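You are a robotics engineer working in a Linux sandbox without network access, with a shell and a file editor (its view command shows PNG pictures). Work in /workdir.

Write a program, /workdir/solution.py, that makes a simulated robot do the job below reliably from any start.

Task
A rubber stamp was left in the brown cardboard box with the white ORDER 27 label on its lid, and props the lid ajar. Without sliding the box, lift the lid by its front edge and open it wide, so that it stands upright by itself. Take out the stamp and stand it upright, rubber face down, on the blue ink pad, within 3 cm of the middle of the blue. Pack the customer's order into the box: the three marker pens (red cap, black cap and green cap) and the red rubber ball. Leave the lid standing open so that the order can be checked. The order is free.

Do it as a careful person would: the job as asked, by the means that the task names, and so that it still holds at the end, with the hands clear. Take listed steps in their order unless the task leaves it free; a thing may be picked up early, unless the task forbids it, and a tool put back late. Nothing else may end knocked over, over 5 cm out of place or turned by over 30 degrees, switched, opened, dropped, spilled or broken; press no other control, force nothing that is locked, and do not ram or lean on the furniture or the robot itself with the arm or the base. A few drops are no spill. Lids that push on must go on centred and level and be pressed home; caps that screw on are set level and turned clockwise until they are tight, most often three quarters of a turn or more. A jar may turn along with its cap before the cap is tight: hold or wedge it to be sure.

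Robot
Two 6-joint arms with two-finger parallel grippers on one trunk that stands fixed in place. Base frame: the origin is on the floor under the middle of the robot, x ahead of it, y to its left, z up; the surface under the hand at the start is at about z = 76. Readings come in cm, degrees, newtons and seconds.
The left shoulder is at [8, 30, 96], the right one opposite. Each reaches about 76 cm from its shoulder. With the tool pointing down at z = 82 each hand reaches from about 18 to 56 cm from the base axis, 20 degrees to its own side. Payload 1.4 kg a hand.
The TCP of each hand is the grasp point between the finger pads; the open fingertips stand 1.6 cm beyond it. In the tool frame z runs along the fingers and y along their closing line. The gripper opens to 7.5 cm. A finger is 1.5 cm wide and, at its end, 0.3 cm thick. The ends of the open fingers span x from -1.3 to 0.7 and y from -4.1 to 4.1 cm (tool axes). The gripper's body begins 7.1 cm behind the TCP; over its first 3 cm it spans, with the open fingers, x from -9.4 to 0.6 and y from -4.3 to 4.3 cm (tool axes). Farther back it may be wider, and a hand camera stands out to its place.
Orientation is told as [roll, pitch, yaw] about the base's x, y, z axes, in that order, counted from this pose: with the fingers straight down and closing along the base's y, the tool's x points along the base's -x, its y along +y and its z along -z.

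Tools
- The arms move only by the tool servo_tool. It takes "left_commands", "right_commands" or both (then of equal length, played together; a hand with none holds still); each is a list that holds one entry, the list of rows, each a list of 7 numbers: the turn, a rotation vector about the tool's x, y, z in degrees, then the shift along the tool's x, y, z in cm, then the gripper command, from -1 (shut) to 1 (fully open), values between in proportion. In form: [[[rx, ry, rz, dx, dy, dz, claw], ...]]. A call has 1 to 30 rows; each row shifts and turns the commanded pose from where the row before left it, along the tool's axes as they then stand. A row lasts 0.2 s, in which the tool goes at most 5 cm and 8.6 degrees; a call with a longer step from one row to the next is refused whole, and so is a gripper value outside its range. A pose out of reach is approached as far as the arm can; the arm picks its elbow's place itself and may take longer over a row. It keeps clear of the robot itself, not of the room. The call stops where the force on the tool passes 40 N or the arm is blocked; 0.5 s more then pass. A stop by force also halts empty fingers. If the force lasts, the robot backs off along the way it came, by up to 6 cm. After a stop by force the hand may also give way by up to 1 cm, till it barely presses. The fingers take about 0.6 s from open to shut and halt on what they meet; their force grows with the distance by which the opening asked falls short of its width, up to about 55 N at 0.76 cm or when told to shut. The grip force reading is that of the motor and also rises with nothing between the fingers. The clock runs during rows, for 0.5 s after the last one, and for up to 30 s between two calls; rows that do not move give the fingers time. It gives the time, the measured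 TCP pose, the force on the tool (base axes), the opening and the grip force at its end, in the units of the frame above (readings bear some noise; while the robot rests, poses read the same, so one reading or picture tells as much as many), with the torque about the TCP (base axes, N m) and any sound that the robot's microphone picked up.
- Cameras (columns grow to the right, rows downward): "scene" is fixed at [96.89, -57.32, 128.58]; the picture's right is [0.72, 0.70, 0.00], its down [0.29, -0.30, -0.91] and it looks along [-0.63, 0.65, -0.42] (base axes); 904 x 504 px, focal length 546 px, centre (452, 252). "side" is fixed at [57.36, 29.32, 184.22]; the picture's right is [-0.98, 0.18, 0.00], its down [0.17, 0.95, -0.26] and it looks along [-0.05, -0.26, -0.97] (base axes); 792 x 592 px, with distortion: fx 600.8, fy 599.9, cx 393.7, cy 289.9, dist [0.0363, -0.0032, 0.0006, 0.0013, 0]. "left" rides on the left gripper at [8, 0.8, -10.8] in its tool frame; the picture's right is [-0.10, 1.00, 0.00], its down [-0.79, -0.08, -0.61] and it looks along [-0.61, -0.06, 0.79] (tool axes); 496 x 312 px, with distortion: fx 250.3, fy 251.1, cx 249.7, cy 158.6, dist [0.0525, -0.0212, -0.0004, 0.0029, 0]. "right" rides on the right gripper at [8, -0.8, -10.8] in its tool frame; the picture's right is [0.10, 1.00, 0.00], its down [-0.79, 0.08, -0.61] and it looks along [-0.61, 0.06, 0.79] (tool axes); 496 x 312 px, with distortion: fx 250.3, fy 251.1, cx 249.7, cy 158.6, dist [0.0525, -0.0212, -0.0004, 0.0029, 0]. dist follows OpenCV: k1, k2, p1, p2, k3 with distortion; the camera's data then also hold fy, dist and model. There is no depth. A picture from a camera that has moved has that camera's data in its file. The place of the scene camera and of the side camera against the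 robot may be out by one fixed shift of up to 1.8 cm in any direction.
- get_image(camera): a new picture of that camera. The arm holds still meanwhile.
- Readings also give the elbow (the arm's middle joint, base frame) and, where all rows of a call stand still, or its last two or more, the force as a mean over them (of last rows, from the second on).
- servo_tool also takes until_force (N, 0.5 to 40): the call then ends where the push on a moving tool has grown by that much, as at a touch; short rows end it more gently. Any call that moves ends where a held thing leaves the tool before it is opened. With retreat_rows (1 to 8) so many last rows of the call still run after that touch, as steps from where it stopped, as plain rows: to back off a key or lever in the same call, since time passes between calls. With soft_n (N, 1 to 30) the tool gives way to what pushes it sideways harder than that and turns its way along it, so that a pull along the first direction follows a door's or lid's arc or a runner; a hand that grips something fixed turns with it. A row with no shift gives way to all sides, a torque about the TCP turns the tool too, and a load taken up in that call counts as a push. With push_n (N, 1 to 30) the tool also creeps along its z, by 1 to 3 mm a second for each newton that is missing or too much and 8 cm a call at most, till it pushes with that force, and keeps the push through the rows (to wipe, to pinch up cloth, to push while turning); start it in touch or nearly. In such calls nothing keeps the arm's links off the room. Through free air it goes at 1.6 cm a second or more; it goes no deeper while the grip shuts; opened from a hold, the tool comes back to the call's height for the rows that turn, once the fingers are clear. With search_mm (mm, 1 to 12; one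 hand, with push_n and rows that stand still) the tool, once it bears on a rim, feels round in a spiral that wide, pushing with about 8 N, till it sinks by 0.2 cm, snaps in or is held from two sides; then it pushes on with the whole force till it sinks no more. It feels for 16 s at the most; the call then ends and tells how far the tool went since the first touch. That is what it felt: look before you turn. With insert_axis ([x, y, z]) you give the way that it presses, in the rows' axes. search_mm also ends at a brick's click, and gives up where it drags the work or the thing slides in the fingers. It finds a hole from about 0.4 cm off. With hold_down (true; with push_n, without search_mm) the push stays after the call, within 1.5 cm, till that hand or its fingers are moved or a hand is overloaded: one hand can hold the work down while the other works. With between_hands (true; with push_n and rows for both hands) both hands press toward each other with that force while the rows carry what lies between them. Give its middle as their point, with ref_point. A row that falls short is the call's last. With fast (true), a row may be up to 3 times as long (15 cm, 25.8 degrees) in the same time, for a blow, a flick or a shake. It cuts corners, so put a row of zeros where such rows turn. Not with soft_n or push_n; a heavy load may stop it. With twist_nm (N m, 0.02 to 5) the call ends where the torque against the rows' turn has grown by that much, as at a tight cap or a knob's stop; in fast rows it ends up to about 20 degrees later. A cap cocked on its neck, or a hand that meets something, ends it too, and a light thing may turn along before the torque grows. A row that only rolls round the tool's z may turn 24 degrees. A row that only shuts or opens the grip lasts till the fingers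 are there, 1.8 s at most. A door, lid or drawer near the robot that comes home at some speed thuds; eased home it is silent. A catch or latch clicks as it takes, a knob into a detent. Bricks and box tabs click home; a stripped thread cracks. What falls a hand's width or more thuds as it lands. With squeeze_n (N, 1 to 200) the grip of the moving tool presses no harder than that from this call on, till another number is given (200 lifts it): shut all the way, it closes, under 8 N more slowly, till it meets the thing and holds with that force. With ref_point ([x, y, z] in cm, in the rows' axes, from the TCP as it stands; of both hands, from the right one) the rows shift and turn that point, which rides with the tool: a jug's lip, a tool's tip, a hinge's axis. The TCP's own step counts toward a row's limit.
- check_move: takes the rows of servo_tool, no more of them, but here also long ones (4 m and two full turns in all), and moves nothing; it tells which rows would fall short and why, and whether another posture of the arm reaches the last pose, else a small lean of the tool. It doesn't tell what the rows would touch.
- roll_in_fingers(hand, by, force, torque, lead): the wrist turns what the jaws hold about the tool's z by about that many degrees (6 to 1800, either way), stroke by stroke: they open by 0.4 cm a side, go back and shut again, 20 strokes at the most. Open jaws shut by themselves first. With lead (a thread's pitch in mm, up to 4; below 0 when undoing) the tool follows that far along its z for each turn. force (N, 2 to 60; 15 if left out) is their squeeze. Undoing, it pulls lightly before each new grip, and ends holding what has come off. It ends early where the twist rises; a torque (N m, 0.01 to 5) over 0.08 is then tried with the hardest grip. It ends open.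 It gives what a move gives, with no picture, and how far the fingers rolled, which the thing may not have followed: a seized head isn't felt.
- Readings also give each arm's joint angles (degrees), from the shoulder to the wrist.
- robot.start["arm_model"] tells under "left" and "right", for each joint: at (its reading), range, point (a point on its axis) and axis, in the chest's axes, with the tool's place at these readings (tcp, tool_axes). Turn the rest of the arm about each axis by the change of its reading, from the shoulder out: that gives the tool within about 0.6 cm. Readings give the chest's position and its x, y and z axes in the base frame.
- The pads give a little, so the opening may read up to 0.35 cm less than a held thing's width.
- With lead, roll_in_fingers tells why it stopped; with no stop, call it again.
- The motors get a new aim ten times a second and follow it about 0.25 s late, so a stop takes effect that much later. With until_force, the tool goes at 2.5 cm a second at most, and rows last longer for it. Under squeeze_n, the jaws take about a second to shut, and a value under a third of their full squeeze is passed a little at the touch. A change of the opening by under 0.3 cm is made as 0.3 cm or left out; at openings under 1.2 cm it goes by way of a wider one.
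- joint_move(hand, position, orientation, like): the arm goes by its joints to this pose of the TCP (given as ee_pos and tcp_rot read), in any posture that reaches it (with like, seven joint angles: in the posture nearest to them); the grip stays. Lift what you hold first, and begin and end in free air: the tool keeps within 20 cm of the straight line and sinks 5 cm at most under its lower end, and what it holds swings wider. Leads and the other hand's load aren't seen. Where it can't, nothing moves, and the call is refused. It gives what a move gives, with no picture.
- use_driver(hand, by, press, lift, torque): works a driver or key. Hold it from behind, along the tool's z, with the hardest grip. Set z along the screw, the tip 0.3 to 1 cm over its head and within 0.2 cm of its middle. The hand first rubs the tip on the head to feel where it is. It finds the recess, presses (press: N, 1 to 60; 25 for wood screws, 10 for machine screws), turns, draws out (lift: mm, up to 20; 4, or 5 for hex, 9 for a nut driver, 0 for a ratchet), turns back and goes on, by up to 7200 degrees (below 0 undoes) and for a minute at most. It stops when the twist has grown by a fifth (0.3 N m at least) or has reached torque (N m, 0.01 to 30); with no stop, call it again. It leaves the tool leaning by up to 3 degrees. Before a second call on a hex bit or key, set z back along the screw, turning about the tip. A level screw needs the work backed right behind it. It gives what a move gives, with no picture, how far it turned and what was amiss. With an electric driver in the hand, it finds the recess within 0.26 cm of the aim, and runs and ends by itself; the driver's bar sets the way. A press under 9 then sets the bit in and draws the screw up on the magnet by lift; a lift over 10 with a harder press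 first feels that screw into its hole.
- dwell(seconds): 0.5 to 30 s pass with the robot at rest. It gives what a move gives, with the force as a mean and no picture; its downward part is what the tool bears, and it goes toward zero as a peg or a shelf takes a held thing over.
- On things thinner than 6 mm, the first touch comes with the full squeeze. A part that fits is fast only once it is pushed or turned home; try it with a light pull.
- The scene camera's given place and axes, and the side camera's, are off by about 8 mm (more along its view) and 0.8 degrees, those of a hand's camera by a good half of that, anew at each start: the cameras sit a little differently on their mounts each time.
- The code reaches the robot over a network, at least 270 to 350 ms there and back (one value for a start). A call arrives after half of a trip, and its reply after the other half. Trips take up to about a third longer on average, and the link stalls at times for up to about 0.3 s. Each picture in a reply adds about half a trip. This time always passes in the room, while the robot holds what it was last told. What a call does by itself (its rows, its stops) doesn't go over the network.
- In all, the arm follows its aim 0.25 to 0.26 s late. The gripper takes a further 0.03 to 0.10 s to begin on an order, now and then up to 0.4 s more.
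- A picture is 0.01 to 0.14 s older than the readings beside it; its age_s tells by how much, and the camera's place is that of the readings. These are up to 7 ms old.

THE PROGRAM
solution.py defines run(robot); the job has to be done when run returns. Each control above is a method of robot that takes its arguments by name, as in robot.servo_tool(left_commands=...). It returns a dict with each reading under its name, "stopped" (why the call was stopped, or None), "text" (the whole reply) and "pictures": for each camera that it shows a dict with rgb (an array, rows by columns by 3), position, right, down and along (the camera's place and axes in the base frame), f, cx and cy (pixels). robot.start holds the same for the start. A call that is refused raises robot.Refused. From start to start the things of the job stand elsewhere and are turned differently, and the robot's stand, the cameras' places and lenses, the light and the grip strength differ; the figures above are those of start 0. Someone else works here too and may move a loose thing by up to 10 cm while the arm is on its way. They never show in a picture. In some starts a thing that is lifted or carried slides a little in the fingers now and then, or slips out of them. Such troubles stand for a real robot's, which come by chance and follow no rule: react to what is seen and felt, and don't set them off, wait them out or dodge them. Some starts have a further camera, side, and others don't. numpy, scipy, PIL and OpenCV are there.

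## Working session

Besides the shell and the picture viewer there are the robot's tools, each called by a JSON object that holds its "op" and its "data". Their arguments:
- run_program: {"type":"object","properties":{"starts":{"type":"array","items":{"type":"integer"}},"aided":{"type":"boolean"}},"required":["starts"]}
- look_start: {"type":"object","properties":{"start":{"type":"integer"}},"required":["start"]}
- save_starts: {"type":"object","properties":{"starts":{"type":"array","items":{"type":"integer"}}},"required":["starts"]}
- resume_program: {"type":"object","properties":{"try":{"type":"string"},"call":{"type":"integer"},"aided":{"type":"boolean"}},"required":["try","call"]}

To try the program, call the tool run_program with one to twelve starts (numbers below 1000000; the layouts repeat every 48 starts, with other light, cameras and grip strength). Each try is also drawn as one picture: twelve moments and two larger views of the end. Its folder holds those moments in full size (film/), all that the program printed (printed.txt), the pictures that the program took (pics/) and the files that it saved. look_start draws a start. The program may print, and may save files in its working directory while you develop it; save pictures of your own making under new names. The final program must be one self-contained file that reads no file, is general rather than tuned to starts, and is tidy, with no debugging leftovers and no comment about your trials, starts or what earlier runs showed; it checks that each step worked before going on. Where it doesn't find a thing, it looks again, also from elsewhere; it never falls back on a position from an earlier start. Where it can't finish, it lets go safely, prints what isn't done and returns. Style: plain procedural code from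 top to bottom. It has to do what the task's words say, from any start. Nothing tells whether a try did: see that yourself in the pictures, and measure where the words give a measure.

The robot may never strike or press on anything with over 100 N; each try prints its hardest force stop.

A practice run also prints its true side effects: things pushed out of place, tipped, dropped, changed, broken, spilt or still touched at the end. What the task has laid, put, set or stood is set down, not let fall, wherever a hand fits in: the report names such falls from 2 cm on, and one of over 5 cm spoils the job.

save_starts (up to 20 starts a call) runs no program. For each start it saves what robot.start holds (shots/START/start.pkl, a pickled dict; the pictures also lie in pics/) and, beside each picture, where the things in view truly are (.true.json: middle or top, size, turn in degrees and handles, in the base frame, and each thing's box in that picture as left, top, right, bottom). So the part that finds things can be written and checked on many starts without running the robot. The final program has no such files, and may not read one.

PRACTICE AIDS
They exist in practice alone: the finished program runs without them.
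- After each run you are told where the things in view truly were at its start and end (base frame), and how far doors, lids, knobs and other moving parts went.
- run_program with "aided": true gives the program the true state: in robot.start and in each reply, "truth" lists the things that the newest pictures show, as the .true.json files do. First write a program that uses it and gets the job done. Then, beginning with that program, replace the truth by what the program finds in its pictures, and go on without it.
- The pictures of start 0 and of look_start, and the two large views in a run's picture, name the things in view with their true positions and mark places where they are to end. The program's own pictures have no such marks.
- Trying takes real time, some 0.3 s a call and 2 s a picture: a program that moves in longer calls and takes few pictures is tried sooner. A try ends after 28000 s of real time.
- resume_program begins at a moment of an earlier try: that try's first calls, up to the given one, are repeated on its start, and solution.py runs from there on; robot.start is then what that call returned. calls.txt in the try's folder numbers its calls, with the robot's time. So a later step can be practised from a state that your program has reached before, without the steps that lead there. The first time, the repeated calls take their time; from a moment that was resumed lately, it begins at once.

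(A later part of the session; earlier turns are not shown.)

View /workdir/dev/m.png

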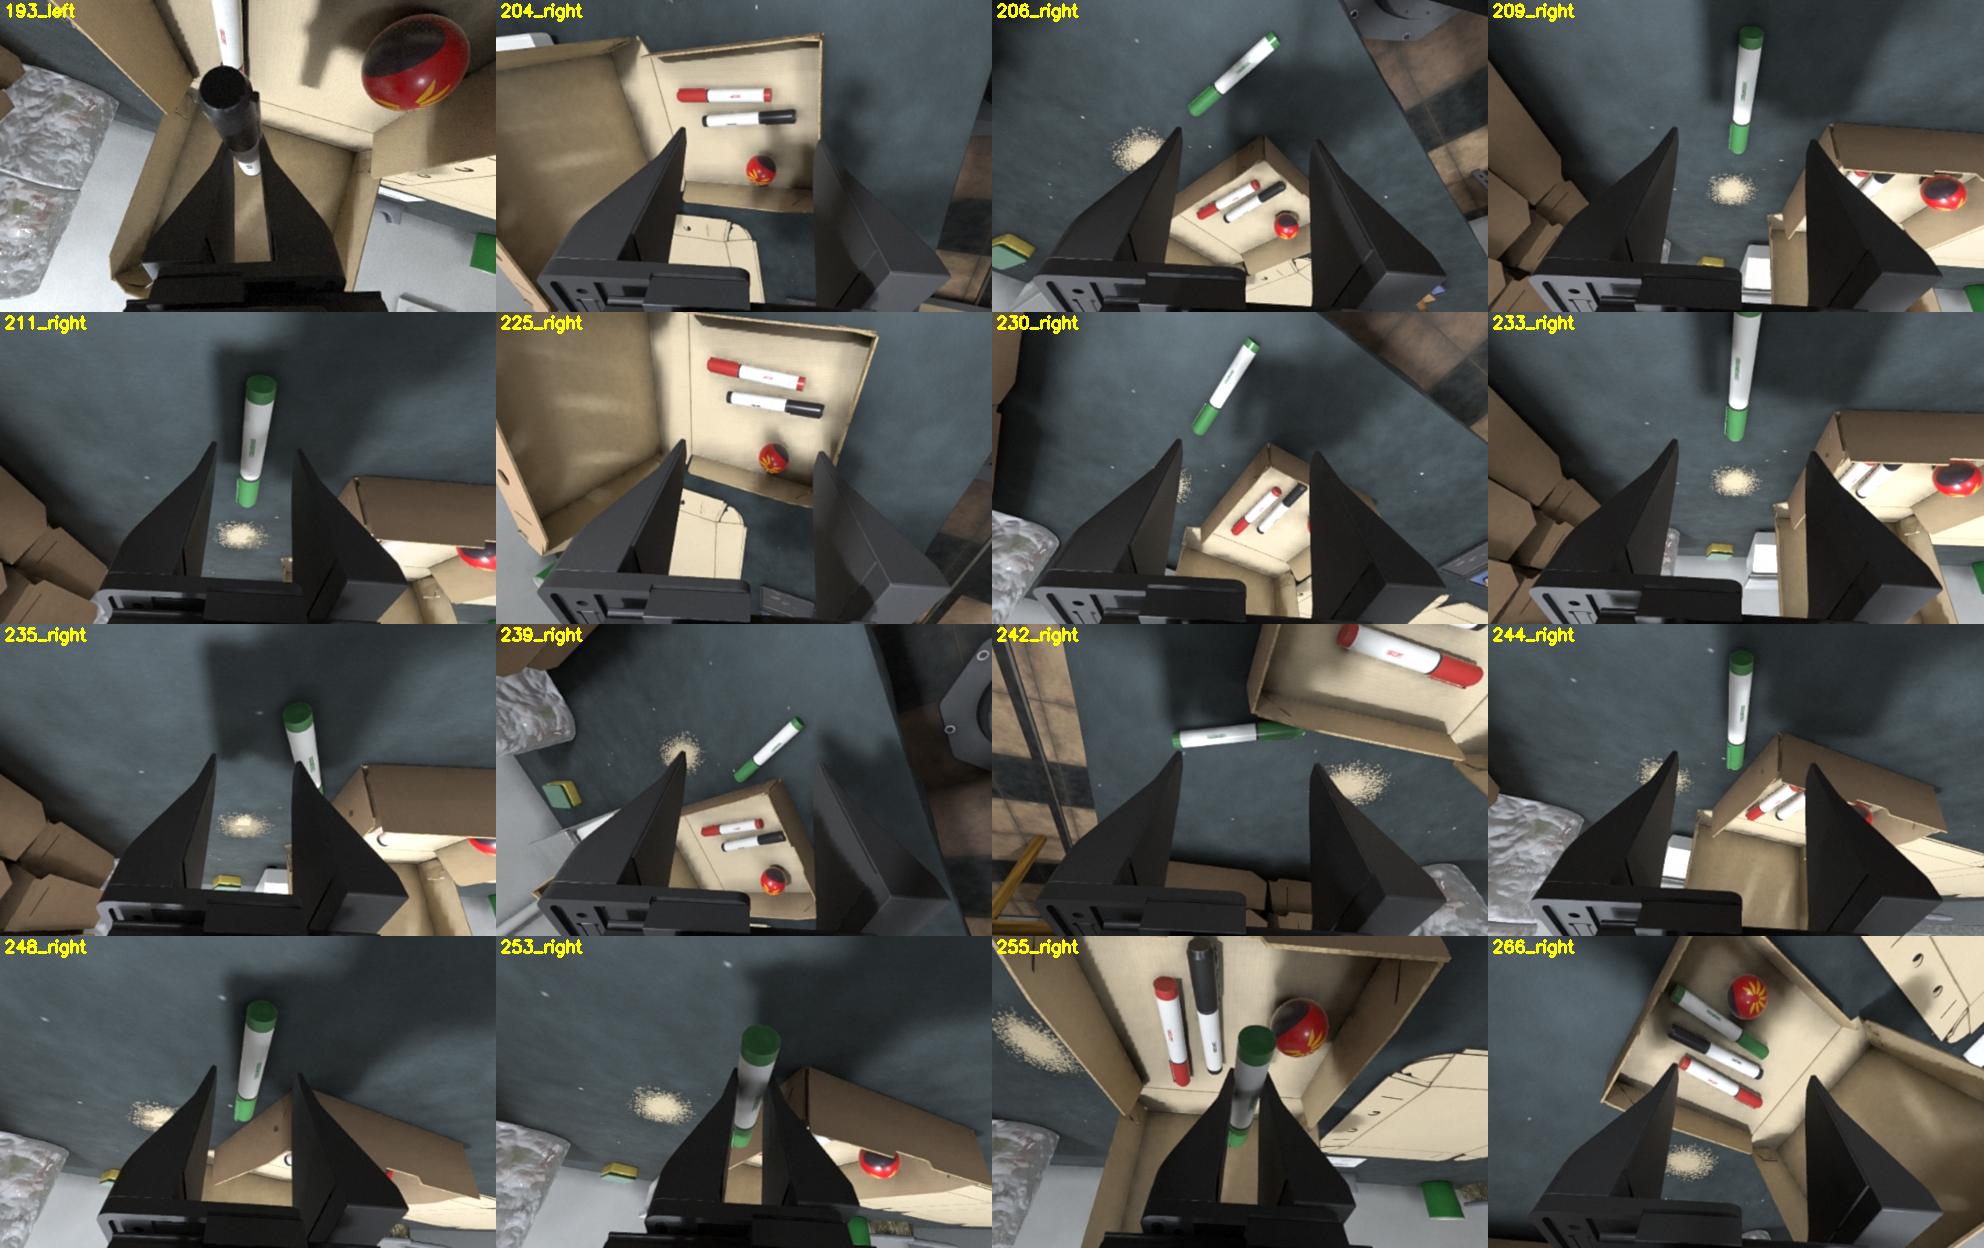

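{"op": "run_program", "data": {"starts": [237,238,239,240,241,242,243,244,245,246,247,248]}}

```text
start 237: the program ran to its end; ended at 746 s after 270 calls; force stops 0; side effects: none; picture: runs/037_start237/film.png
truly, at the start (base frame, cm): box lid middle [65.3, -5.0, 82.3], turned to 7.7 degrees (shut 0.0, open 98.0); ink pad top [43.8, 40.6, 77.4], turned -148.0 degrees; marker pen middle [47.0, 17.0, 76.9], turned 0.0 degrees; marker pen middle [57.0, 19.0, 76.9], turned -115.0 degrees; marker pen middle [51.0, -25.0, 76.9], turned 0.0 degrees; rubber ball middle [42.0, 24.0, 78.2], turned 47.0 degrees; ink pad middle [45.7, 37.5, 76.8], turned -148.0 degrees; lid right flap middle [67.8, 30.9, 76.1], turned to 0.0 degrees (shut 73.0, open 0.0); lid right flap middle [68.3, 30.4, 76.3], turned to 0.0 degrees (shut 73.0, open 0.0); box lid middle [51.9, -59.4, 93.6], turned to -0.0 degrees (shut 0.0, open 98.0); box lid middle [52.0, -60.3, 87.2], turned to -0.0 degrees (shut 0.0, open 98.0); lid right corner tab middle [67.7, 17.3, 76.1], turned to 0.0 degrees (shut 85.0, open 0.0); box lid middle [52.2, -59.6, 80.8], turned to -0.0 degrees (shut 0.0, open 98.0); lid right corner tab middle [68.3, 16.8, 76.3], turned to 0.0 degrees (shut 85.0, open 0.0); lid right back tab middle [68.4, 45.2, 76.3], turned to 0.0 degrees (shut 88.0, open 0.0); box lid middle [52.1, -60.3, 100.1], turned to -0.0 degrees (shut 0.0, open 98.0)
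truly, at the end (base frame, cm): box lid middle [82.4, -5.0, 87.7], turned to 95.6 degrees (shut 0.0, open 98.0); rubber stamp middle [43.8, 40.6, 81.3], turned -136.0 degrees; ink pad top [43.8, 40.6, 77.4], turned -148.0 degrees; marker pen middle [64.9, -6.6, 77.1], turned -1.0 degrees; order box tray top [64.9, -5.2, 76.2], turned 1.0 degrees; marker pen middle [62.3, -9.8, 77.1], turned -179.0 degrees; marker pen middle [64.1, -3.0, 77.1], turned 1.0 degrees; rubber ball middle [61.3, 2.0, 78.4], turned 64.0 degrees; ink pad middle [45.7, 37.5, 76.8], turned -148.0 degrees; box lid middle [51.9, -59.4, 93.6], turned to -0.0 degrees (shut 0.0, open 98.0); box lid middle [52.1, -60.3, 100.1], turned to -0.0 degrees (shut 0.0, open 98.0); box lid middle [52.0, -60.3, 87.2], turned to -0.0 degrees (shut 0.0, open 98.0); takeaway box middle [51.3, -58.4, 111.1], turned 176.0 degrees; box lid middle [51.8, -60.8, 106.5], turned to -0.0 degrees (shut 0.0, open 98.0); box lid middle [51.6, -58.4, 112.9], turned to -0.0 degrees (shut 0.0, open 98.0); takeaway box middle [51.5, -60.8, 104.6], turned 177.0 degrees
truly, parts that move: box lid turns from 0 (shut) to 98 (open) degrees: 7.7 at the start, 7.7 to 95.9 on the way, 95.6 at the end; lid right flap turns from 73 (shut) to 0 (open) degrees: 0 at the start, 0 to 0 on the way, 0 at the end; lid right flap turns from 73 (shut) to 0 (open) degrees: 0 at the start, 0 to 0 on the way, 0 at the end; box lid turns from 0 (shut) to 98 (open) degrees: -0 at the start, -0 to -0 on the way, -0 at the end; box lid turns from 0 (shut) to 98 (open) degrees: -0 at the start, -0 to -0 on the way, -0 at the end; lid right corner tab turns from 85 (shut) to 0 (open) degrees: 0 at the start, 0 to 0 on the way, 0 at the end; box lid turns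 from 0 (shut) to 98 (open) degrees: -0 at the start, -0 to -0 on the way, -0 at the end; lid right corner tab turns from 85 (shut) to 0 (open) degrees: 0 at the start, 0 to 0 on the way, 0 at the end
The lid stands open, the stamp is on the pad and the order is packed.

start 238: the program ran to its end; ended at 615 s after 225 calls; force stops 0; side effects: none; picture: runs/037_start238/film.png
truly, at the start (base frame, cm): box lid middle [60.3, -15.0, 82.3], turned to 7.7 degrees (shut 0.0, open 98.0); ink pad top [45.0, 30.0, 77.4], turned 38.0 degrees; marker pen middle [42.0, 7.0, 76.9], turned 0.0 degrees; marker pen middle [52.0, 9.0, 76.9], turned -115.0 degrees; marker pen middle [46.0, -35.0, 76.9], turned 0.0 degrees; rubber ball middle [40.3, 16.3, 78.2], turned 58.0 degrees; ink pad middle [42.8, 32.8, 76.8], turned 38.0 degrees; order box middle [59.9, -15.0, 78.9], turned 0.0 degrees; lid right back tab middle [63.1, 35.7, 76.1], turned to 0.0 degrees (shut 88.0, open 0.0); lid right back tab middle [63.4, 35.2, 76.3], turned to 0.0 degrees (shut 88.0, open 0.0); lid right flap middle [62.8, 20.9, 76.1], turned to 0.0 degrees (shut 73.0, open 0.0); lid right flap middle [63.3, 20.4, 76.3], turned to 0.0 degrees (shut 73.0, open 0.0); tray right flap middle [64.0, 51.0, 76.3], turned to -0.0 degrees (shut 90.0, open 0.0); lid right corner tab middle [62.7, 7.3, 76.1], turned to 0.0 degrees (shut 85.0, open 0.0); tray right flap middle [63.8, 51.5, 76.1], turned to 0.0 degrees (shut 90.0, open 0.0); lid right corner tab middle [63.3, 6.8, 76.3], turned to 0.0 degrees (shut 85.0, open 0.0)
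truly, at the end (base frame, cm): box lid middle [77.5, -15.0, 87.6], turned to 95.9 degrees (shut 0.0, open 98.0); rubber stamp middle [44.5, 29.5, 81.3], turned -123.0 degrees; ink pad top [45.0, 30.0, 77.4], turned 38.0 degrees; marker pen middle [57.2, -19.6, 77.2], turned -2.0 degrees; order box tray top [60.0, -15.0, 76.2], turned 0.0 degrees; marker pen middle [59.4, -15.8, 77.1], turned -180.0 degrees; marker pen middle [58.5, -13.0, 77.1], turned 0.0 degrees; rubber ball middle [55.3, -9.0, 78.4], turned 33.0 degrees; ink pad middle [42.8, 32.8, 76.8], turned 38.0 degrees; order box middle [60.0, -15.0, 78.9], turned 0.0 degrees; box lid middle [46.9, -69.4, 93.6], turned to -0.0 degrees (shut 0.0, open 98.0); box lid middle [47.1, -70.3, 100.1], turned to -0.0 degrees (shut 0.0, open 98.0); lid right back tab middle [63.1, 35.7, 76.1], turned to 0.0 degrees (shut 88.0, open 0.0); lid right back tab middle [63.4, 35.2, 76.3], turned to 0.0 degrees (shut 88.0, open 0.0); box lid middle [47.0, -70.3, 87.2], turned to -0.0 degrees (shut 0.0, open 98.0); box lid middle [46.6, -68.4, 112.9], turned to -0.0 degrees (shut 0.0, open 98.0)
truly, parts that move: box lid turns from 0 (shut) to 98 (open) degrees: 7.7 at the start, 7.7 to 97 on the way, 95.9 at the end; lid right back tab turns from 88 (shut) to 0 (open) degrees: 0 at the start, 0 to 0 on the way, 0 at the end; lid right back tab turns from 88 (shut) to 0 (open) degrees: 0 at the start, 0 to 0 on the way, 0 at the end; lid right flap turns from 73 (shut) to 0 (open) degrees: 0 at the start, 0 to 0 on the way, 0 at the end; lid right flap turns from 73 (shut) to 0 (open) degrees: 0 at the start, 0 to 0 on the way, 0 at the end; tray right flap turns from 90 (shut) to 0 (open) degrees: -0 at the start, -0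 to -0 on the way, -0 at the end; lid right corner tab turns from 85 (shut) to 0 (open) degrees: 0 at the start, 0 to 0 on the way, 0 at the end; tray right flap turns from 90 (shut) to 0 (open) degrees: 0 at the start, 0 to 0 on the way, 0 at the end
The lid stands open, the stamp is on the pad and the order is packed.

start 239: the program ran to its end; ended at 574 s after 219 calls; force stops 0; side effects: none; picture: runs/037_start239/film.png
truly, at the start (base frame, cm): box lid middle [60.3, -10.0, 82.3], turned to 7.7 degrees (shut 0.0, open 98.0); ink pad top [38.7, 38.0, 77.4], turned -129.0 degrees; marker pen middle [42.0, 12.0, 76.9], turned 0.0 degrees; marker pen middle [52.0, 14.0, 76.9], turned -115.0 degrees; marker pen middle [46.0, -30.0, 76.9], turned 0.0 degrees; rubber ball middle [38.7, 17.0, 78.2], turned 82.0 degrees; ink pad middle [41.5, 35.7, 76.8], turned -129.0 degrees; lid right flap middle [62.8, 25.9, 76.1], turned to 0.0 degrees (shut 73.0, open 0.0); lid right flap middle [63.3, 25.4, 76.3], turned to 0.0 degrees (shut 73.0, open 0.0); lid right back tab middle [63.1, 40.7, 76.1], turned to 0.0 degrees (shut 88.0, open 0.0); lid right back tab middle [63.4, 40.2, 76.3], turned to 0.0 degrees (shut 88.0, open 0.0); order box middle [59.9, -10.0, 78.9], turned 0.0 degrees; lid right corner tab middle [62.7, 12.3, 76.1], turned to 0.0 degrees (shut 85.0, open 0.0); lid right corner tab middle [63.3, 11.8, 76.3], turned to 0.0 degrees (shut 85.0, open 0.0); box lid middle [46.9, -64.4, 93.6], turned to -0.0 degrees (shut 0.0, open 98.0); box lid middle [47.0, -65.3, 87.2], turned to -0.0 degrees (shut 0.0, open 98.0)
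truly, at the end (base frame, cm): box lid middle [77.9, -10.0, 87.4], turned to 97.7 degrees (shut 0.0, open 98.0); rubber stamp middle [39.1, 37.3, 81.3], turned -126.0 degrees; ink pad top [38.7, 38.0, 77.4], turned -129.0 degrees; marker pen middle [57.1, -14.8, 77.1], turned 2.0 degrees; order box tray top [60.0, -10.0, 76.2], turned 0.0 degrees; marker pen middle [58.9, -10.8, 77.1], turned -177.0 degrees; marker pen middle [56.7, -8.1, 77.1], turned 1.0 degrees; rubber ball middle [56.8, -3.8, 78.4], turned 90.0 degrees; ink pad middle [41.5, 35.7, 76.8], turned -129.0 degrees; box lid middle [46.9, -64.4, 93.6], turned to -0.0 degrees (shut 0.0, open 98.0); box lid middle [47.1, -65.3, 100.1], turned to -0.0 degrees (shut 0.0, open 98.0); box lid middle [47.0, -65.3, 87.2], turned to -0.0 degrees (shut 0.0, open 98.0); box lid middle [46.6, -63.4, 112.9], turned to -0.0 degrees (shut 0.0, open 98.0); box lid middle [47.2, -64.6, 80.8], turned to -0.0 degrees (shut 0.0, open 98.0); takeaway box middle [46.4, -62.7, 117.5], turned 177.0 degrees; order box middle [60.0, -10.0, 78.9], turned 0.0 degrees
truly, parts that move: box lid turns from 0 (shut) to 98 (open) degrees: 7.7 at the start, 7.7 to 7.7 on the way, 7.7 at the end; lid right flap turns from 73 (shut) to 0 (open) degrees: 0 at the start, 0 to 0 on the way, 0 at the end; lid right flap turns from 73 (shut) to 0 (open) degrees: 0 at the start, 0 to 0 on the way, 0 at the end; lid right back tab turns from 88 (shut) to 0 (open) degrees: 0 at the start, 0 to 0 on the way, 0 at the end; lid right back tab turns from 88 (shut) to 0 (open) degrees: 0 at the start, 0 to 0 on the way, 0 at the end; lid right corner tab turns from 85 (shut) to 0 (open) degrees: 0 at the start, 0 to 0 on the way, 0 at the end;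 lid right corner tab turns from 85 (shut) to 0 (open) degrees: 0 at the start, 0 to 0 on the way, 0 at the end; box lid turns from 0 (shut) to 98 (open) degrees: -0 at the start, -0 to -0 on the way, -0 at the end
The lid stands open, the stamp is on the pad and the order is packed.

start 240: the program ran to its end; ended at 649 s after 240 calls; force stops 0; side effects: none; picture: runs/037_start240/film.png
truly, at the start (base frame, cm): box lid middle [60.3, -10.0, 82.3], turned to 7.7 degrees (shut 0.0, open 98.0); ink pad top [44.6, 39.3, 77.4], turned -106.0 degrees; marker pen middle [42.0, 12.0, 76.9], turned 0.0 degrees; marker pen middle [52.0, 14.0, 76.9], turned -115.0 degrees; marker pen middle [46.0, -30.0, 76.9], turned 0.0 degrees; rubber ball middle [43.8, 18.0, 78.2], turned -2.0 degrees; ink pad middle [48.1, 38.3, 76.8], turned -106.0 degrees; lid right flap middle [62.8, 25.9, 76.1], turned to 0.0 degrees (shut 73.0, open 0.0); lid right flap middle [63.3, 25.4, 76.3], turned to 0.0 degrees (shut 73.0, open 0.0); lid right back tab middle [63.4, 40.2, 76.3], turned to 0.0 degrees (shut 88.0, open 0.0); lid right back tab middle [63.1, 40.7, 76.1], turned to 0.0 degrees (shut 88.0, open 0.0); order box middle [59.9, -10.0, 78.9], turned 0.0 degrees; lid right corner tab middle [62.7, 12.3, 76.1], turned to 0.0 degrees (shut 85.0, open 0.0); lid right corner tab middle [63.3, 11.8, 76.3], turned to 0.0 degrees (shut 85.0, open 0.0); box lid middle [46.9, -64.4, 93.6], turned to -0.0 degrees (shut 0.0, open 98.0); box lid middle [47.0, -65.3, 87.2], turned to -0.0 degrees (shut 0.0, open 98.0)
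truly, at the end (base frame, cm): box lid middle [77.7, -10.0, 87.5], turned to 96.9 degrees (shut 0.0, open 98.0); rubber stamp middle [44.6, 39.4, 81.3], turned 61.0 degrees; ink pad top [44.6, 39.3, 77.4], turned -106.0 degrees; marker pen middle [60.7, -11.4, 77.1], turned -2.0 degrees; order box tray top [60.0, -10.0, 76.2], turned 0.0 degrees; marker pen middle [58.2, -14.7, 77.1], turned -176.0 degrees; marker pen middle [57.1, -7.9, 77.1], turned 0.0 degrees; rubber ball middle [57.4, -4.0, 78.4], turned 2.0 degrees; ink pad middle [48.1, 38.3, 76.8], turned -106.0 degrees; box lid middle [46.9, -64.4, 93.6], turned to -0.0 degrees (shut 0.0, open 98.0); box lid middle [47.1, -65.3, 100.1], turned to -0.0 degrees (shut 0.0, open 98.0); box lid middle [47.0, -65.3, 87.2], turned to -0.0 degrees (shut 0.0, open 98.0); box lid middle [46.6, -63.4, 112.9], turned to -0.0 degrees (shut 0.0, open 98.0); box lid middle [47.2, -64.6, 80.8], turned to -0.0 degrees (shut 0.0, open 98.0); takeaway box middle [46.7, -65.3, 85.3], turned 178.0 degrees; takeaway box middle [46.4, -62.7, 117.5], turned 177.0 degrees
truly, parts that move: box lid turns from 0 (shut) to 98 (open) degrees: 7.7 at the start, 7.7 to 7.7 on the way, 7.7 at the end; lid right flap turns from 73 (shut) to 0 (open) degrees: 0 at the start, 0 to 0 on the way, 0 at the end; lid right flap turns from 73 (shut) to 0 (open) degrees: 0 at the start, 0 to 0 on the way, 0 at the end; lid right back tab turns from 88 (shut) to 0 (open) degrees: 0 at the start, 0 to 0 on the way, 0 at the end; lid right back tab turns from 88 (shut) to 0 (open) degrees: 0 at the start, 0 to 0 on the way, 0 at the end; lid right corner tab turns from 85 (shut) to 0 (open) degrees: 0 at the start, 0 to 0 on the way, 0 at the end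; lid right corner tab turns from 85 (shut) to 0 (open) degrees: 0 at the start, 0 to 0 on the way, 0 at the end; box lid turns from 0 (shut) to 98 (open) degrees: -0 at the start, -0 to -0 on the way, -0 at the end
The lid stands open, the stamp is on the pad and the order is packed.

start 241: the program ran to its end; ended at 588 s after 217 calls; force stops 0; side effects: none; picture: runs/037_start241/film.png
truly, at the start (base frame, cm): box lid middle [60.3, -15.0, 82.3], turned to 7.7 degrees (shut 0.0, open 98.0); ink pad top [49.5, 24.5, 77.4], turned -18.0 degrees; marker pen middle [42.0, 7.0, 76.9], turned 0.0 degrees; marker pen middle [52.0, 9.0, 76.9], turned -115.0 degrees; marker pen middle [46.0, -35.0, 76.9], turned 0.0 degrees; rubber ball middle [38.2, 25.0, 78.2], turned -98.0 degrees; ink pad middle [50.6, 28.0, 76.8], turned -18.0 degrees; order box middle [59.9, -15.0, 78.9], turned 0.0 degrees; lid right back tab middle [63.1, 35.7, 76.1], turned to 0.0 degrees (shut 88.0, open 0.0); lid right back tab middle [63.4, 35.2, 76.3], turned to 0.0 degrees (shut 88.0, open 0.0); lid right flap middle [62.8, 20.9, 76.1], turned to 0.0 degrees (shut 73.0, open 0.0); lid right flap middle [63.3, 20.4, 76.3], turned to 0.0 degrees (shut 73.0, open 0.0); tray right flap middle [64.0, 51.0, 76.3], turned to -0.0 degrees (shut 90.0, open 0.0); lid right corner tab middle [62.7, 7.3, 76.1], turned to 0.0 degrees (shut 85.0, open 0.0); tray right flap middle [63.8, 51.5, 76.1], turned to 0.0 degrees (shut 90.0, open 0.0); lid right corner tab middle [63.3, 6.8, 76.3], turned to 0.0 degrees (shut 85.0, open 0.0)
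truly, at the end (base frame, cm): box lid middle [77.9, -15.0, 87.4], turned to 97.8 degrees (shut 0.0, open 98.0); rubber stamp middle [49.2, 24.7, 81.3], turned -29.0 degrees; ink pad top [49.5, 24.5, 77.4], turned -18.0 degrees; marker pen middle [58.4, -19.9, 77.1], turned 0.0 degrees; order box tray top [60.0, -15.0, 76.2], turned 0.0 degrees; marker pen middle [59.1, -15.8, 77.1], turned 178.0 degrees; marker pen middle [58.9, -12.7, 77.1], turned 4.0 degrees; rubber ball middle [55.8, -8.8, 78.4], turned -67.0 degrees; ink pad middle [50.6, 28.0, 76.8], turned -18.0 degrees; order box middle [60.0, -15.0, 78.9], turned 0.0 degrees; box lid middle [46.9, -69.4, 93.6], turned to -0.0 degrees (shut 0.0, open 98.0); box lid middle [47.1, -70.3, 100.1], turned to -0.0 degrees (shut 0.0, open 98.0); takeaway box middle [46.6, -69.4, 91.8], turned 177.0 degrees; takeaway box middle [46.3, -68.4, 111.1], turned 176.0 degrees; takeaway box middle [46.7, -70.3, 98.2], turned 176.0 degrees; lid right back tab middle [63.1, 35.7, 76.1], turned to 0.0 degrees (shut 88.0, open 0.0)
truly, parts that move: box lid turns from 0 (shut) to 98 (open) degrees: 7.7 at the start, 7.7 to 98 on the way, 97.8 at the end; lid right back tab turns from 88 (shut) to 0 (open) degrees: 0 at the start, 0 to 0 on the way, 0 at the end; lid right back tab turns from 88 (shut) to 0 (open) degrees: 0 at the start, 0 to 0 on the way, 0 at the end; lid right flap turns from 73 (shut) to 0 (open) degrees: 0 at the start, 0 to 0 on the way, 0 at the end; lid right flap turns from 73 (shut) to 0 (open) degrees: 0 at the start, 0 to 0 on the way, 0 at the end; tray right flap turns from 90 (shut) to 0 (open) degrees: -0 at the start, -0 to -0 on the way, -0 at the end; lid right corner tab turns from 85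 (shut) to 0 (open) degrees: 0 at the start, 0 to 0 on the way, 0 at the end; tray right flap turns from 90 (shut) to 0 (open) degrees: 0 at the start, 0 to 0 on the way, 0 at the end
The lid stands open, the stamp is on the pad and the order is packed.

start 242: the program ran to its end; ended at 567 s after 221 calls; force stops 0; side effects: none; picture: runs/037_start242/film.png
truly, at the start (base frame, cm): box lid middle [55.3, -10.0, 82.3], turned to 7.7 degrees (shut 0.0, open 98.0); ink pad top [48.2, 36.3, 77.4], turned 176.0 degrees; marker pen middle [37.0, 12.0, 76.9], turned 0.0 degrees; marker pen middle [47.0, 14.0, 76.9], turned -115.0 degrees; marker pen middle [41.0, -30.0, 76.9], turned 0.0 degrees; rubber ball middle [30.4, 36.1, 78.2], turned 145.0 degrees; ink pad middle [47.9, 32.7, 76.8], turned 176.0 degrees; lid right flap middle [57.8, 25.9, 76.1], turned to 0.0 degrees (shut 73.0, open 0.0); lid right flap middle [58.3, 25.4, 76.3], turned to 0.0 degrees (shut 73.0, open 0.0); lid right back tab middle [58.4, 40.2, 76.3], turned to 0.0 degrees (shut 88.0, open 0.0); lid right back tab middle [58.1, 40.7, 76.1], turned to 0.0 degrees (shut 88.0, open 0.0); order box middle [54.9, -10.0, 78.9], turned 0.0 degrees; lid right corner tab middle [57.7, 12.3, 76.1], turned to 0.0 degrees (shut 85.0, open 0.0); lid right corner tab middle [58.3, 11.8, 76.3], turned to 0.0 degrees (shut 85.0, open 0.0); tray right flap middle [59.0, 56.0, 76.3], turned to -0.0 degrees (shut 90.0, open 0.0); box lid middle [41.9, -64.4, 93.6], turned to -0.0 degrees (shut 0.0, open 98.0)
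truly, at the end (base frame, cm): box lid middle [72.8, -10.0, 87.5], turned to 97.2 degrees (shut 0.0, open 98.0); rubber stamp middle [48.0, 36.5, 81.3], turned -8.0 degrees; ink pad top [48.2, 36.3, 77.4], turned 176.0 degrees; marker pen middle [52.2, -14.5, 77.1], turned 0.0 degrees; order box tray top [55.0, -10.0, 76.2], turned 0.0 degrees; marker pen middle [58.2, -10.9, 77.1], turned -179.0 degrees; marker pen middle [53.6, -7.9, 77.1], turned 1.0 degrees; rubber ball middle [54.3, -3.3, 78.4], turned 65.0 degrees; ink pad middle [47.9, 32.7, 76.8], turned 176.0 degrees; box lid middle [41.9, -64.4, 93.6], turned to -0.0 degrees (shut 0.0, open 98.0); box lid middle [42.1, -65.3, 100.1], turned to -0.0 degrees (shut 0.0, open 98.0); takeaway box middle [41.6, -64.4, 91.8], turned 177.0 degrees; takeaway box middle [41.7, -65.3, 98.2], turned 176.0 degrees; takeaway box middle [41.3, -63.4, 111.1], turned 176.0 degrees; box lid middle [42.0, -65.3, 87.2], turned to -0.0 degrees (shut 0.0, open 98.0); takeaway box middle [41.5, -65.8, 104.6], turned 177.0 degrees
truly, parts that move: box lid turns from 0 (shut) to 98 (open) degrees: 7.7 at the start, 7.7 to 7.7 on the way, 7.7 at the end; lid right flap turns from 73 (shut) to 0 (open) degrees: 0 at the start, 0 to 0 on the way, 0 at the end; lid right flap turns from 73 (shut) to 0 (open) degrees: 0 at the start, 0 to 0 on the way, 0 at the end; lid right back tab turns from 88 (shut) to 0 (open) degrees: 0 at the start, 0 to 0 on the way, 0 at the end; lid right back tab turns from 88 (shut) to 0 (open) degrees: 0 at the start, 0 to 0 on the way, 0 at the end; lid right corner tab turns from 85 (shut) to 0 (open) degrees: 0 at the start, 0 to 0 on the way, 0 at the end; lid right corner tab turns from 85 (shut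) to 0 (open) degrees: 0 at the start, 0 to 0 on the way, 0 at the end; tray right flap turns from 90 (shut) to 0 (open) degrees: -0 at the start, -0 to -0 on the way, -0 at the end
The lid stands open, the stamp is on the pad and the order is packed.

start 243: the program ran to its end; ended at 637 s after 235 calls; force stops 0; side effects: none; picture: runs/037_start243/film.png
truly, at the start (base frame, cm): box lid middle [60.3, -5.0, 82.3], turned to 7.7 degrees (shut 0.0, open 98.0); ink pad top [50.2, 37.9, 77.5], turned -36.0 degrees; marker pen middle [42.0, 17.0, 76.9], turned 0.0 degrees; marker pen middle [52.0, 19.0, 76.9], turned -115.0 degrees; marker pen middle [46.0, -25.0, 76.9], turned 0.0 degrees; rubber ball middle [37.2, 23.5, 78.2], turned -57.0 degrees; ink pad middle [52.3, 40.8, 76.9], turned -36.0 degrees; lid right flap middle [62.8, 30.9, 76.1], turned to -0.0 degrees (shut 73.0, open 0.0); lid right flap middle [63.3, 30.4, 76.3], turned to -0.0 degrees (shut 73.0, open 0.0); lid right corner tab middle [62.7, 17.3, 76.1], turned to 0.0 degrees (shut 85.0, open 0.0); lid right corner tab middle [63.3, 16.8, 76.3], turned to 0.0 degrees (shut 85.0, open 0.0); box lid middle [46.9, -59.4, 93.6], turned to -0.0 degrees (shut 0.0, open 98.0); box lid middle [47.0, -60.3, 87.2], turned to -0.0 degrees (shut 0.0, open 98.0); box lid middle [47.2, -59.6, 80.8], turned to -0.0 degrees (shut 0.0, open 98.0); order box middle [59.9, -5.0, 78.9], turned 0.0 degrees; takeaway box middle [46.8, -59.6, 78.9], turned 176.0 degrees
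truly, at the end (base frame, cm): box lid middle [77.5, -5.0, 87.6], turned to 95.7 degrees (shut 0.0, open 98.0); rubber stamp middle [50.4, 37.9, 81.4], turned -40.0 degrees; ink pad top [50.2, 37.9, 77.5], turned -36.0 degrees; marker pen middle [56.8, -6.3, 77.1], turned 1.0 degrees; order box tray top [60.0, -5.0, 76.2], turned 0.0 degrees; marker pen middle [58.4, -9.9, 77.1], turned -179.0 degrees; marker pen middle [57.4, -2.7, 77.0], turned 3.0 degrees; rubber ball middle [56.5, 1.2, 78.4], turned -81.0 degrees; ink pad middle [52.3, 40.8, 76.9], turned -36.0 degrees; box lid middle [46.9, -59.4, 93.6], turned to -0.0 degrees (shut 0.0, open 98.0); box lid middle [47.1, -60.3, 100.1], turned to -0.0 degrees (shut 0.0, open 98.0); takeaway box middle [46.6, -59.4, 91.8], turned 177.0 degrees; takeaway box middle [46.7, -60.3, 98.2], turned 176.0 degrees; takeaway box middle [46.3, -58.4, 111.1], turned 176.0 degrees; box lid middle [47.0, -60.3, 87.2], turned to -0.0 degrees (shut 0.0, open 98.0); box lid middle [46.8, -60.8, 106.5], turned to -0.0 degrees (shut 0.0, open 98.0)
truly, parts that move: box lid turns from 0 (shut) to 98 (open) degrees: 7.7 at the start, 7.7 to 96.2 on the way, 95.7 at the end; lid right flap turns from 73 (shut) to 0 (open) degrees: -0 at the start, -0 to -0 on the way, -0 at the end; lid right flap turns from 73 (shut) to 0 (open) degrees: -0 at the start, -0 to -0 on the way, -0 at the end; lid right corner tab turns from 85 (shut) to 0 (open) degrees: 0 at the start, 0 to 0 on the way, 0 at the end; lid right corner tab turns from 85 (shut) to 0 (open) degrees: 0 at the start, 0 to 0 on the way, 0 at the end; box lid turns from 0 (shut) to 98 (open) degrees: -0 at the start, -0 to -0 on the way, -0 at the end; box lid turns from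 0 (shut) to 98 (open) degrees: -0 at the start, -0 to -0 on the way, -0 at the end; box lid turns from 0 (shut) to 98 (open) degrees: -0 at the start, -0 to -0 on the way, -0 at the end
The lid stands open, the stamp is on the pad and the order is packed.

start 244: the program ran to its end; ended at 542 s after 210 calls; force stops 0; side effects: none; picture: runs/037_start244/film.png
truly, at the start (base frame, cm): box lid middle [55.3, -15.0, 82.3], turned to 7.7 degrees (shut 0.0, open 98.0); ink pad top [39.7, 34.8, 77.4], turned -136.0 degrees; marker pen middle [37.0, 7.0, 76.9], turned 0.0 degrees; marker pen middle [47.0, 9.0, 76.9], turned -115.0 degrees; marker pen middle [41.0, -35.0, 76.9], turned 0.0 degrees; rubber ball middle [38.8, 15.9, 78.2], turned -161.0 degrees; ink pad middle [42.2, 32.2, 76.8], turned -136.0 degrees; lid right back tab middle [58.1, 35.7, 76.1], turned to 0.0 degrees (shut 88.0, open 0.0); lid right back tab middle [58.4, 35.2, 76.3], turned to 0.0 degrees (shut 88.0, open 0.0); order box middle [54.9, -15.0, 78.9], turned 0.0 degrees; lid right flap middle [57.8, 20.9, 76.1], turned to 0.0 degrees (shut 73.0, open 0.0); lid right flap middle [58.3, 20.4, 76.3], turned to 0.0 degrees (shut 73.0, open 0.0); tray right flap middle [59.0, 51.0, 76.3], turned to -0.0 degrees (shut 90.0, open 0.0); tray right flap middle [58.8, 51.5, 76.1], turned to 0.0 degrees (shut 90.0, open 0.0); lid right corner tab middle [57.7, 7.3, 76.1], turned to 0.0 degrees (shut 85.0, open 0.0); lid right corner tab middle [58.3, 6.8, 76.3], turned to 0.0 degrees (shut 85.0, open 0.0)
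truly, at the end (base frame, cm): box lid middle [72.8, -15.0, 87.5], turned to 97.3 degrees (shut 0.0, open 98.0); rubber stamp middle [39.8, 35.1, 81.3], turned 45.0 degrees; ink pad top [39.7, 34.8, 77.4], turned -136.0 degrees; marker pen middle [52.2, -20.1, 77.1], turned 2.0 degrees; order box tray top [55.0, -15.0, 76.2], turned 0.0 degrees; marker pen middle [57.8, -13.0, 77.1], turned -176.0 degrees; marker pen middle [53.0, -16.7, 77.1], turned 1.0 degrees; rubber ball middle [53.2, -8.7, 78.4], turned -130.0 degrees; ink pad middle [42.2, 32.2, 76.8], turned -136.0 degrees; order box middle [55.0, -15.0, 78.9], turned 0.0 degrees; lid right back tab middle [58.1, 35.7, 76.1], turned to 0.0 degrees (shut 88.0, open 0.0); lid right back tab middle [58.4, 35.2, 76.3], turned to 0.0 degrees (shut 88.0, open 0.0); box lid middle [41.9, -69.4, 93.6], turned to -0.0 degrees (shut 0.0, open 98.0); tray right flap middle [59.0, 51.0, 76.3], turned to -0.0 degrees (shut 90.0, open 0.0); tray right flap middle [58.8, 51.5, 76.1], turned to 0.0 degrees (shut 90.0, open 0.0); box lid middle [42.1, -70.3, 100.1], turned to -0.0 degrees (shut 0.0, open 98.0)
truly, parts that move: box lid turns from 0 (shut) to 98 (open) degrees: 7.7 at the start, 7.7 to 97.6 on the way, 97.3 at the end; lid right back tab turns from 88 (shut) to 0 (open) degrees: 0 at the start, 0 to 0 on the way, 0 at the end; lid right back tab turns from 88 (shut) to 0 (open) degrees: 0 at the start, 0 to 0 on the way, 0 at the end; lid right flap turns from 73 (shut) to 0 (open) degrees: 0 at the start, 0 to 0 on the way, 0 at the end; lid right flap turns from 73 (shut) to 0 (open) degrees: 0 at the start, 0 to 0 on the way, 0 at the end; tray right flap turns from 90 (shut) to 0 (open) degrees: -0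 at the start, -0 to -0 on the way, -0 at the end; tray right flap turns from 90 (shut) to 0 (open) degrees: 0 at the start, 0 to 0 on the way, 0 at the end; lid right corner tab turns from 85 (shut) to 0 (open) degrees: 0 at the start, 0 to 0 on the way, 0 at the end
The lid stands open, the stamp is on the pad and the order is packed.

start 245: the program ran to its end; ended at 607 s after 235 calls; force stops 0; side effects: none; picture: runs/037_start245/film.png
truly, at the start (base frame, cm): box lid middle [60.3, -10.0, 82.3], turned to 7.7 degrees (shut 0.0, open 98.0); ink pad top [40.5, 43.3, 77.4], turned -109.0 degrees; marker pen middle [42.0, 12.0, 76.9], turned 0.0 degrees; marker pen middle [52.0, 14.0, 76.9], turned -115.0 degrees; marker pen middle [46.0, -30.0, 76.9], turned 0.0 degrees; rubber ball middle [35.5, 23.3, 78.2], turned -178.0 degrees; ink pad middle [43.9, 42.1, 76.8], turned -109.0 degrees; lid right flap middle [62.8, 25.9, 76.1], turned to 0.0 degrees (shut 73.0, open 0.0); lid right flap middle [63.3, 25.4, 76.3], turned to 0.0 degrees (shut 73.0, open 0.0); lid right back tab middle [63.4, 40.2, 76.3], turned to 0.0 degrees (shut 88.0, open 0.0); lid right back tab middle [63.1, 40.7, 76.1], turned to 0.0 degrees (shut 88.0, open 0.0); order box middle [59.9, -10.0, 78.9], turned 0.0 degrees; lid right corner tab middle [62.7, 12.3, 76.1], turned to 0.0 degrees (shut 85.0, open 0.0); lid right corner tab middle [63.3, 11.8, 76.3], turned to 0.0 degrees (shut 85.0, open 0.0); box lid middle [46.9, -64.4, 93.6], turned to -0.0 degrees (shut 0.0, open 98.0); takeaway box middle [46.6, -64.4, 91.8], turned 177.0 degrees
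truly, at the end (base frame, cm): box lid middle [77.7, -10.0, 87.6], turned to 96.6 degrees (shut 0.0, open 98.0); rubber stamp middle [41.2, 42.7, 81.3], turned -115.0 degrees; ink pad top [40.5, 43.3, 77.4], turned -109.0 degrees; marker pen middle [56.8, -11.5, 77.1], turned 1.0 degrees; order box tray top [60.0, -10.0, 76.2], turned 0.0 degrees; marker pen middle [57.1, -7.5, 77.1], turned 178.0 degrees; marker pen middle [58.4, -14.9, 77.1], turned 2.0 degrees; rubber ball middle [64.5, -4.1, 78.4], turned -165.0 degrees; ink pad middle [43.9, 42.1, 76.8], turned -109.0 degrees; box lid middle [46.9, -64.4, 93.6], turned to -0.0 degrees (shut 0.0, open 98.0); box lid middle [47.1, -65.3, 100.1], turned to -0.0 degrees (shut 0.0, open 98.0); takeaway box middle [46.6, -64.4, 91.8], turned 177.0 degrees; box lid middle [47.0, -65.3, 87.2], turned to -0.0 degrees (shut 0.0, open 98.0); box lid middle [46.6, -63.4, 112.9], turned to -0.0 degrees (shut 0.0, open 98.0); box lid middle [46.8, -65.8, 106.5], turned to -0.0 degrees (shut 0.0, open 98.0); takeaway box middle [46.5, -65.8, 104.6], turned 177.0 degrees
truly, parts that move: box lid turns from 0 (shut) to 98 (open) degrees: 7.7 at the start, 7.7 to 7.7 on the way, 7.7 at the end; lid right flap turns from 73 (shut) to 0 (open) degrees: 0 at the start, 0 to 0 on the way, 0 at the end; lid right flap turns from 73 (shut) to 0 (open) degrees: 0 at the start, 0 to 0 on the way, 0 at the end; lid right back tab turns from 88 (shut) to 0 (open) degrees: 0 at the start, 0 to 0 on the way, 0 at the end; lid right back tab turns from 88 (shut) to 0 (open) degrees: 0 at the start, 0 to 0 on the way, 0 at the end; lid right corner tab turns from 85 (shut) to 0 (open) degrees: 0 at the start, 0 to 0 on the way, 0 at the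 end; lid right corner tab turns from 85 (shut) to 0 (open) degrees: 0 at the start, 0 to 0 on the way, 0 at the end; box lid turns from 0 (shut) to 98 (open) degrees: -0 at the start, -0 to -0 on the way, -0 at the end
The lid stands open, the stamp is on the pad and the order is packed.

start 246: the program ran to its end; ended at 661 s after 245 calls; force stops 0; side effects: none; picture: runs/037_start246/film.png
truly, at the start (base frame, cm): box lid middle [65.3, -10.0, 82.3], turned to 7.7 degrees (shut 0.0, open 98.0); ink pad top [50.4, 29.5, 77.4], turned -30.0 degrees; marker pen middle [47.0, 12.0, 76.9], turned 0.0 degrees; marker pen middle [57.0, 14.0, 76.9], turned -115.0 degrees; marker pen middle [51.0, -30.0, 76.9], turned 0.0 degrees; rubber ball middle [40.3, 17.7, 78.2], turned -17.0 degrees; ink pad middle [52.2, 32.6, 76.8], turned -30.0 degrees; lid right flap middle [67.8, 25.9, 76.1], turned to 0.0 degrees (shut 73.0, open 0.0); lid right flap middle [68.3, 25.4, 76.3], turned to 0.0 degrees (shut 73.0, open 0.0); lid right back tab middle [68.1, 40.7, 76.1], turned to 0.0 degrees (shut 88.0, open 0.0); lid right back tab middle [68.4, 40.2, 76.3], turned to 0.0 degrees (shut 88.0, open 0.0); order box middle [64.9, -10.0, 78.9], turned 0.0 degrees; lid right corner tab middle [67.7, 12.3, 76.1], turned to 0.0 degrees (shut 85.0, open 0.0); lid right corner tab middle [68.3, 11.8, 76.3], turned to 0.0 degrees (shut 85.0, open 0.0); box lid middle [51.9, -64.4, 93.6], turned to -0.0 degrees (shut 0.0, open 98.0); box lid middle [52.0, -65.3, 87.2], turned to -0.0 degrees (shut 0.0, open 98.0)
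truly, at the end (base frame, cm): box lid middle [82.1, -10.0, 87.8], turned to 93.9 degrees (shut 0.0, open 98.0); rubber stamp middle [50.2, 29.4, 81.3], turned -41.0 degrees; ink pad top [50.4, 29.5, 77.4], turned -30.0 degrees; marker pen middle [62.5, -11.2, 77.1], turned 1.0 degrees; order box tray top [65.0, -10.1, 76.2], turned 0.0 degrees; marker pen middle [62.6, -14.5, 77.1], turned -178.0 degrees; marker pen middle [62.5, -7.9, 77.1], turned -5.0 degrees; rubber ball middle [63.7, -3.4, 78.4], turned 2.0 degrees; ink pad middle [52.2, 32.6, 76.8], turned -30.0 degrees; box lid middle [51.9, -64.4, 93.6], turned to -0.0 degrees (shut 0.0, open 98.0); box lid middle [52.1, -65.3, 100.1], turned to -0.0 degrees (shut 0.0, open 98.0); takeaway box middle [51.6, -64.4, 91.8], turned 177.0 degrees; box lid middle [52.0, -65.3, 87.2], turned to -0.0 degrees (shut 0.0, open 98.0); box lid middle [51.6, -63.4, 112.9], turned to -0.0 degrees (shut 0.0, open 98.0); box lid middle [51.8, -65.8, 106.5], turned to -0.0 degrees (shut 0.0, open 98.0); box lid middle [52.2, -64.6, 80.8], turned to -0.0 degrees (shut 0.0, open 98.0)
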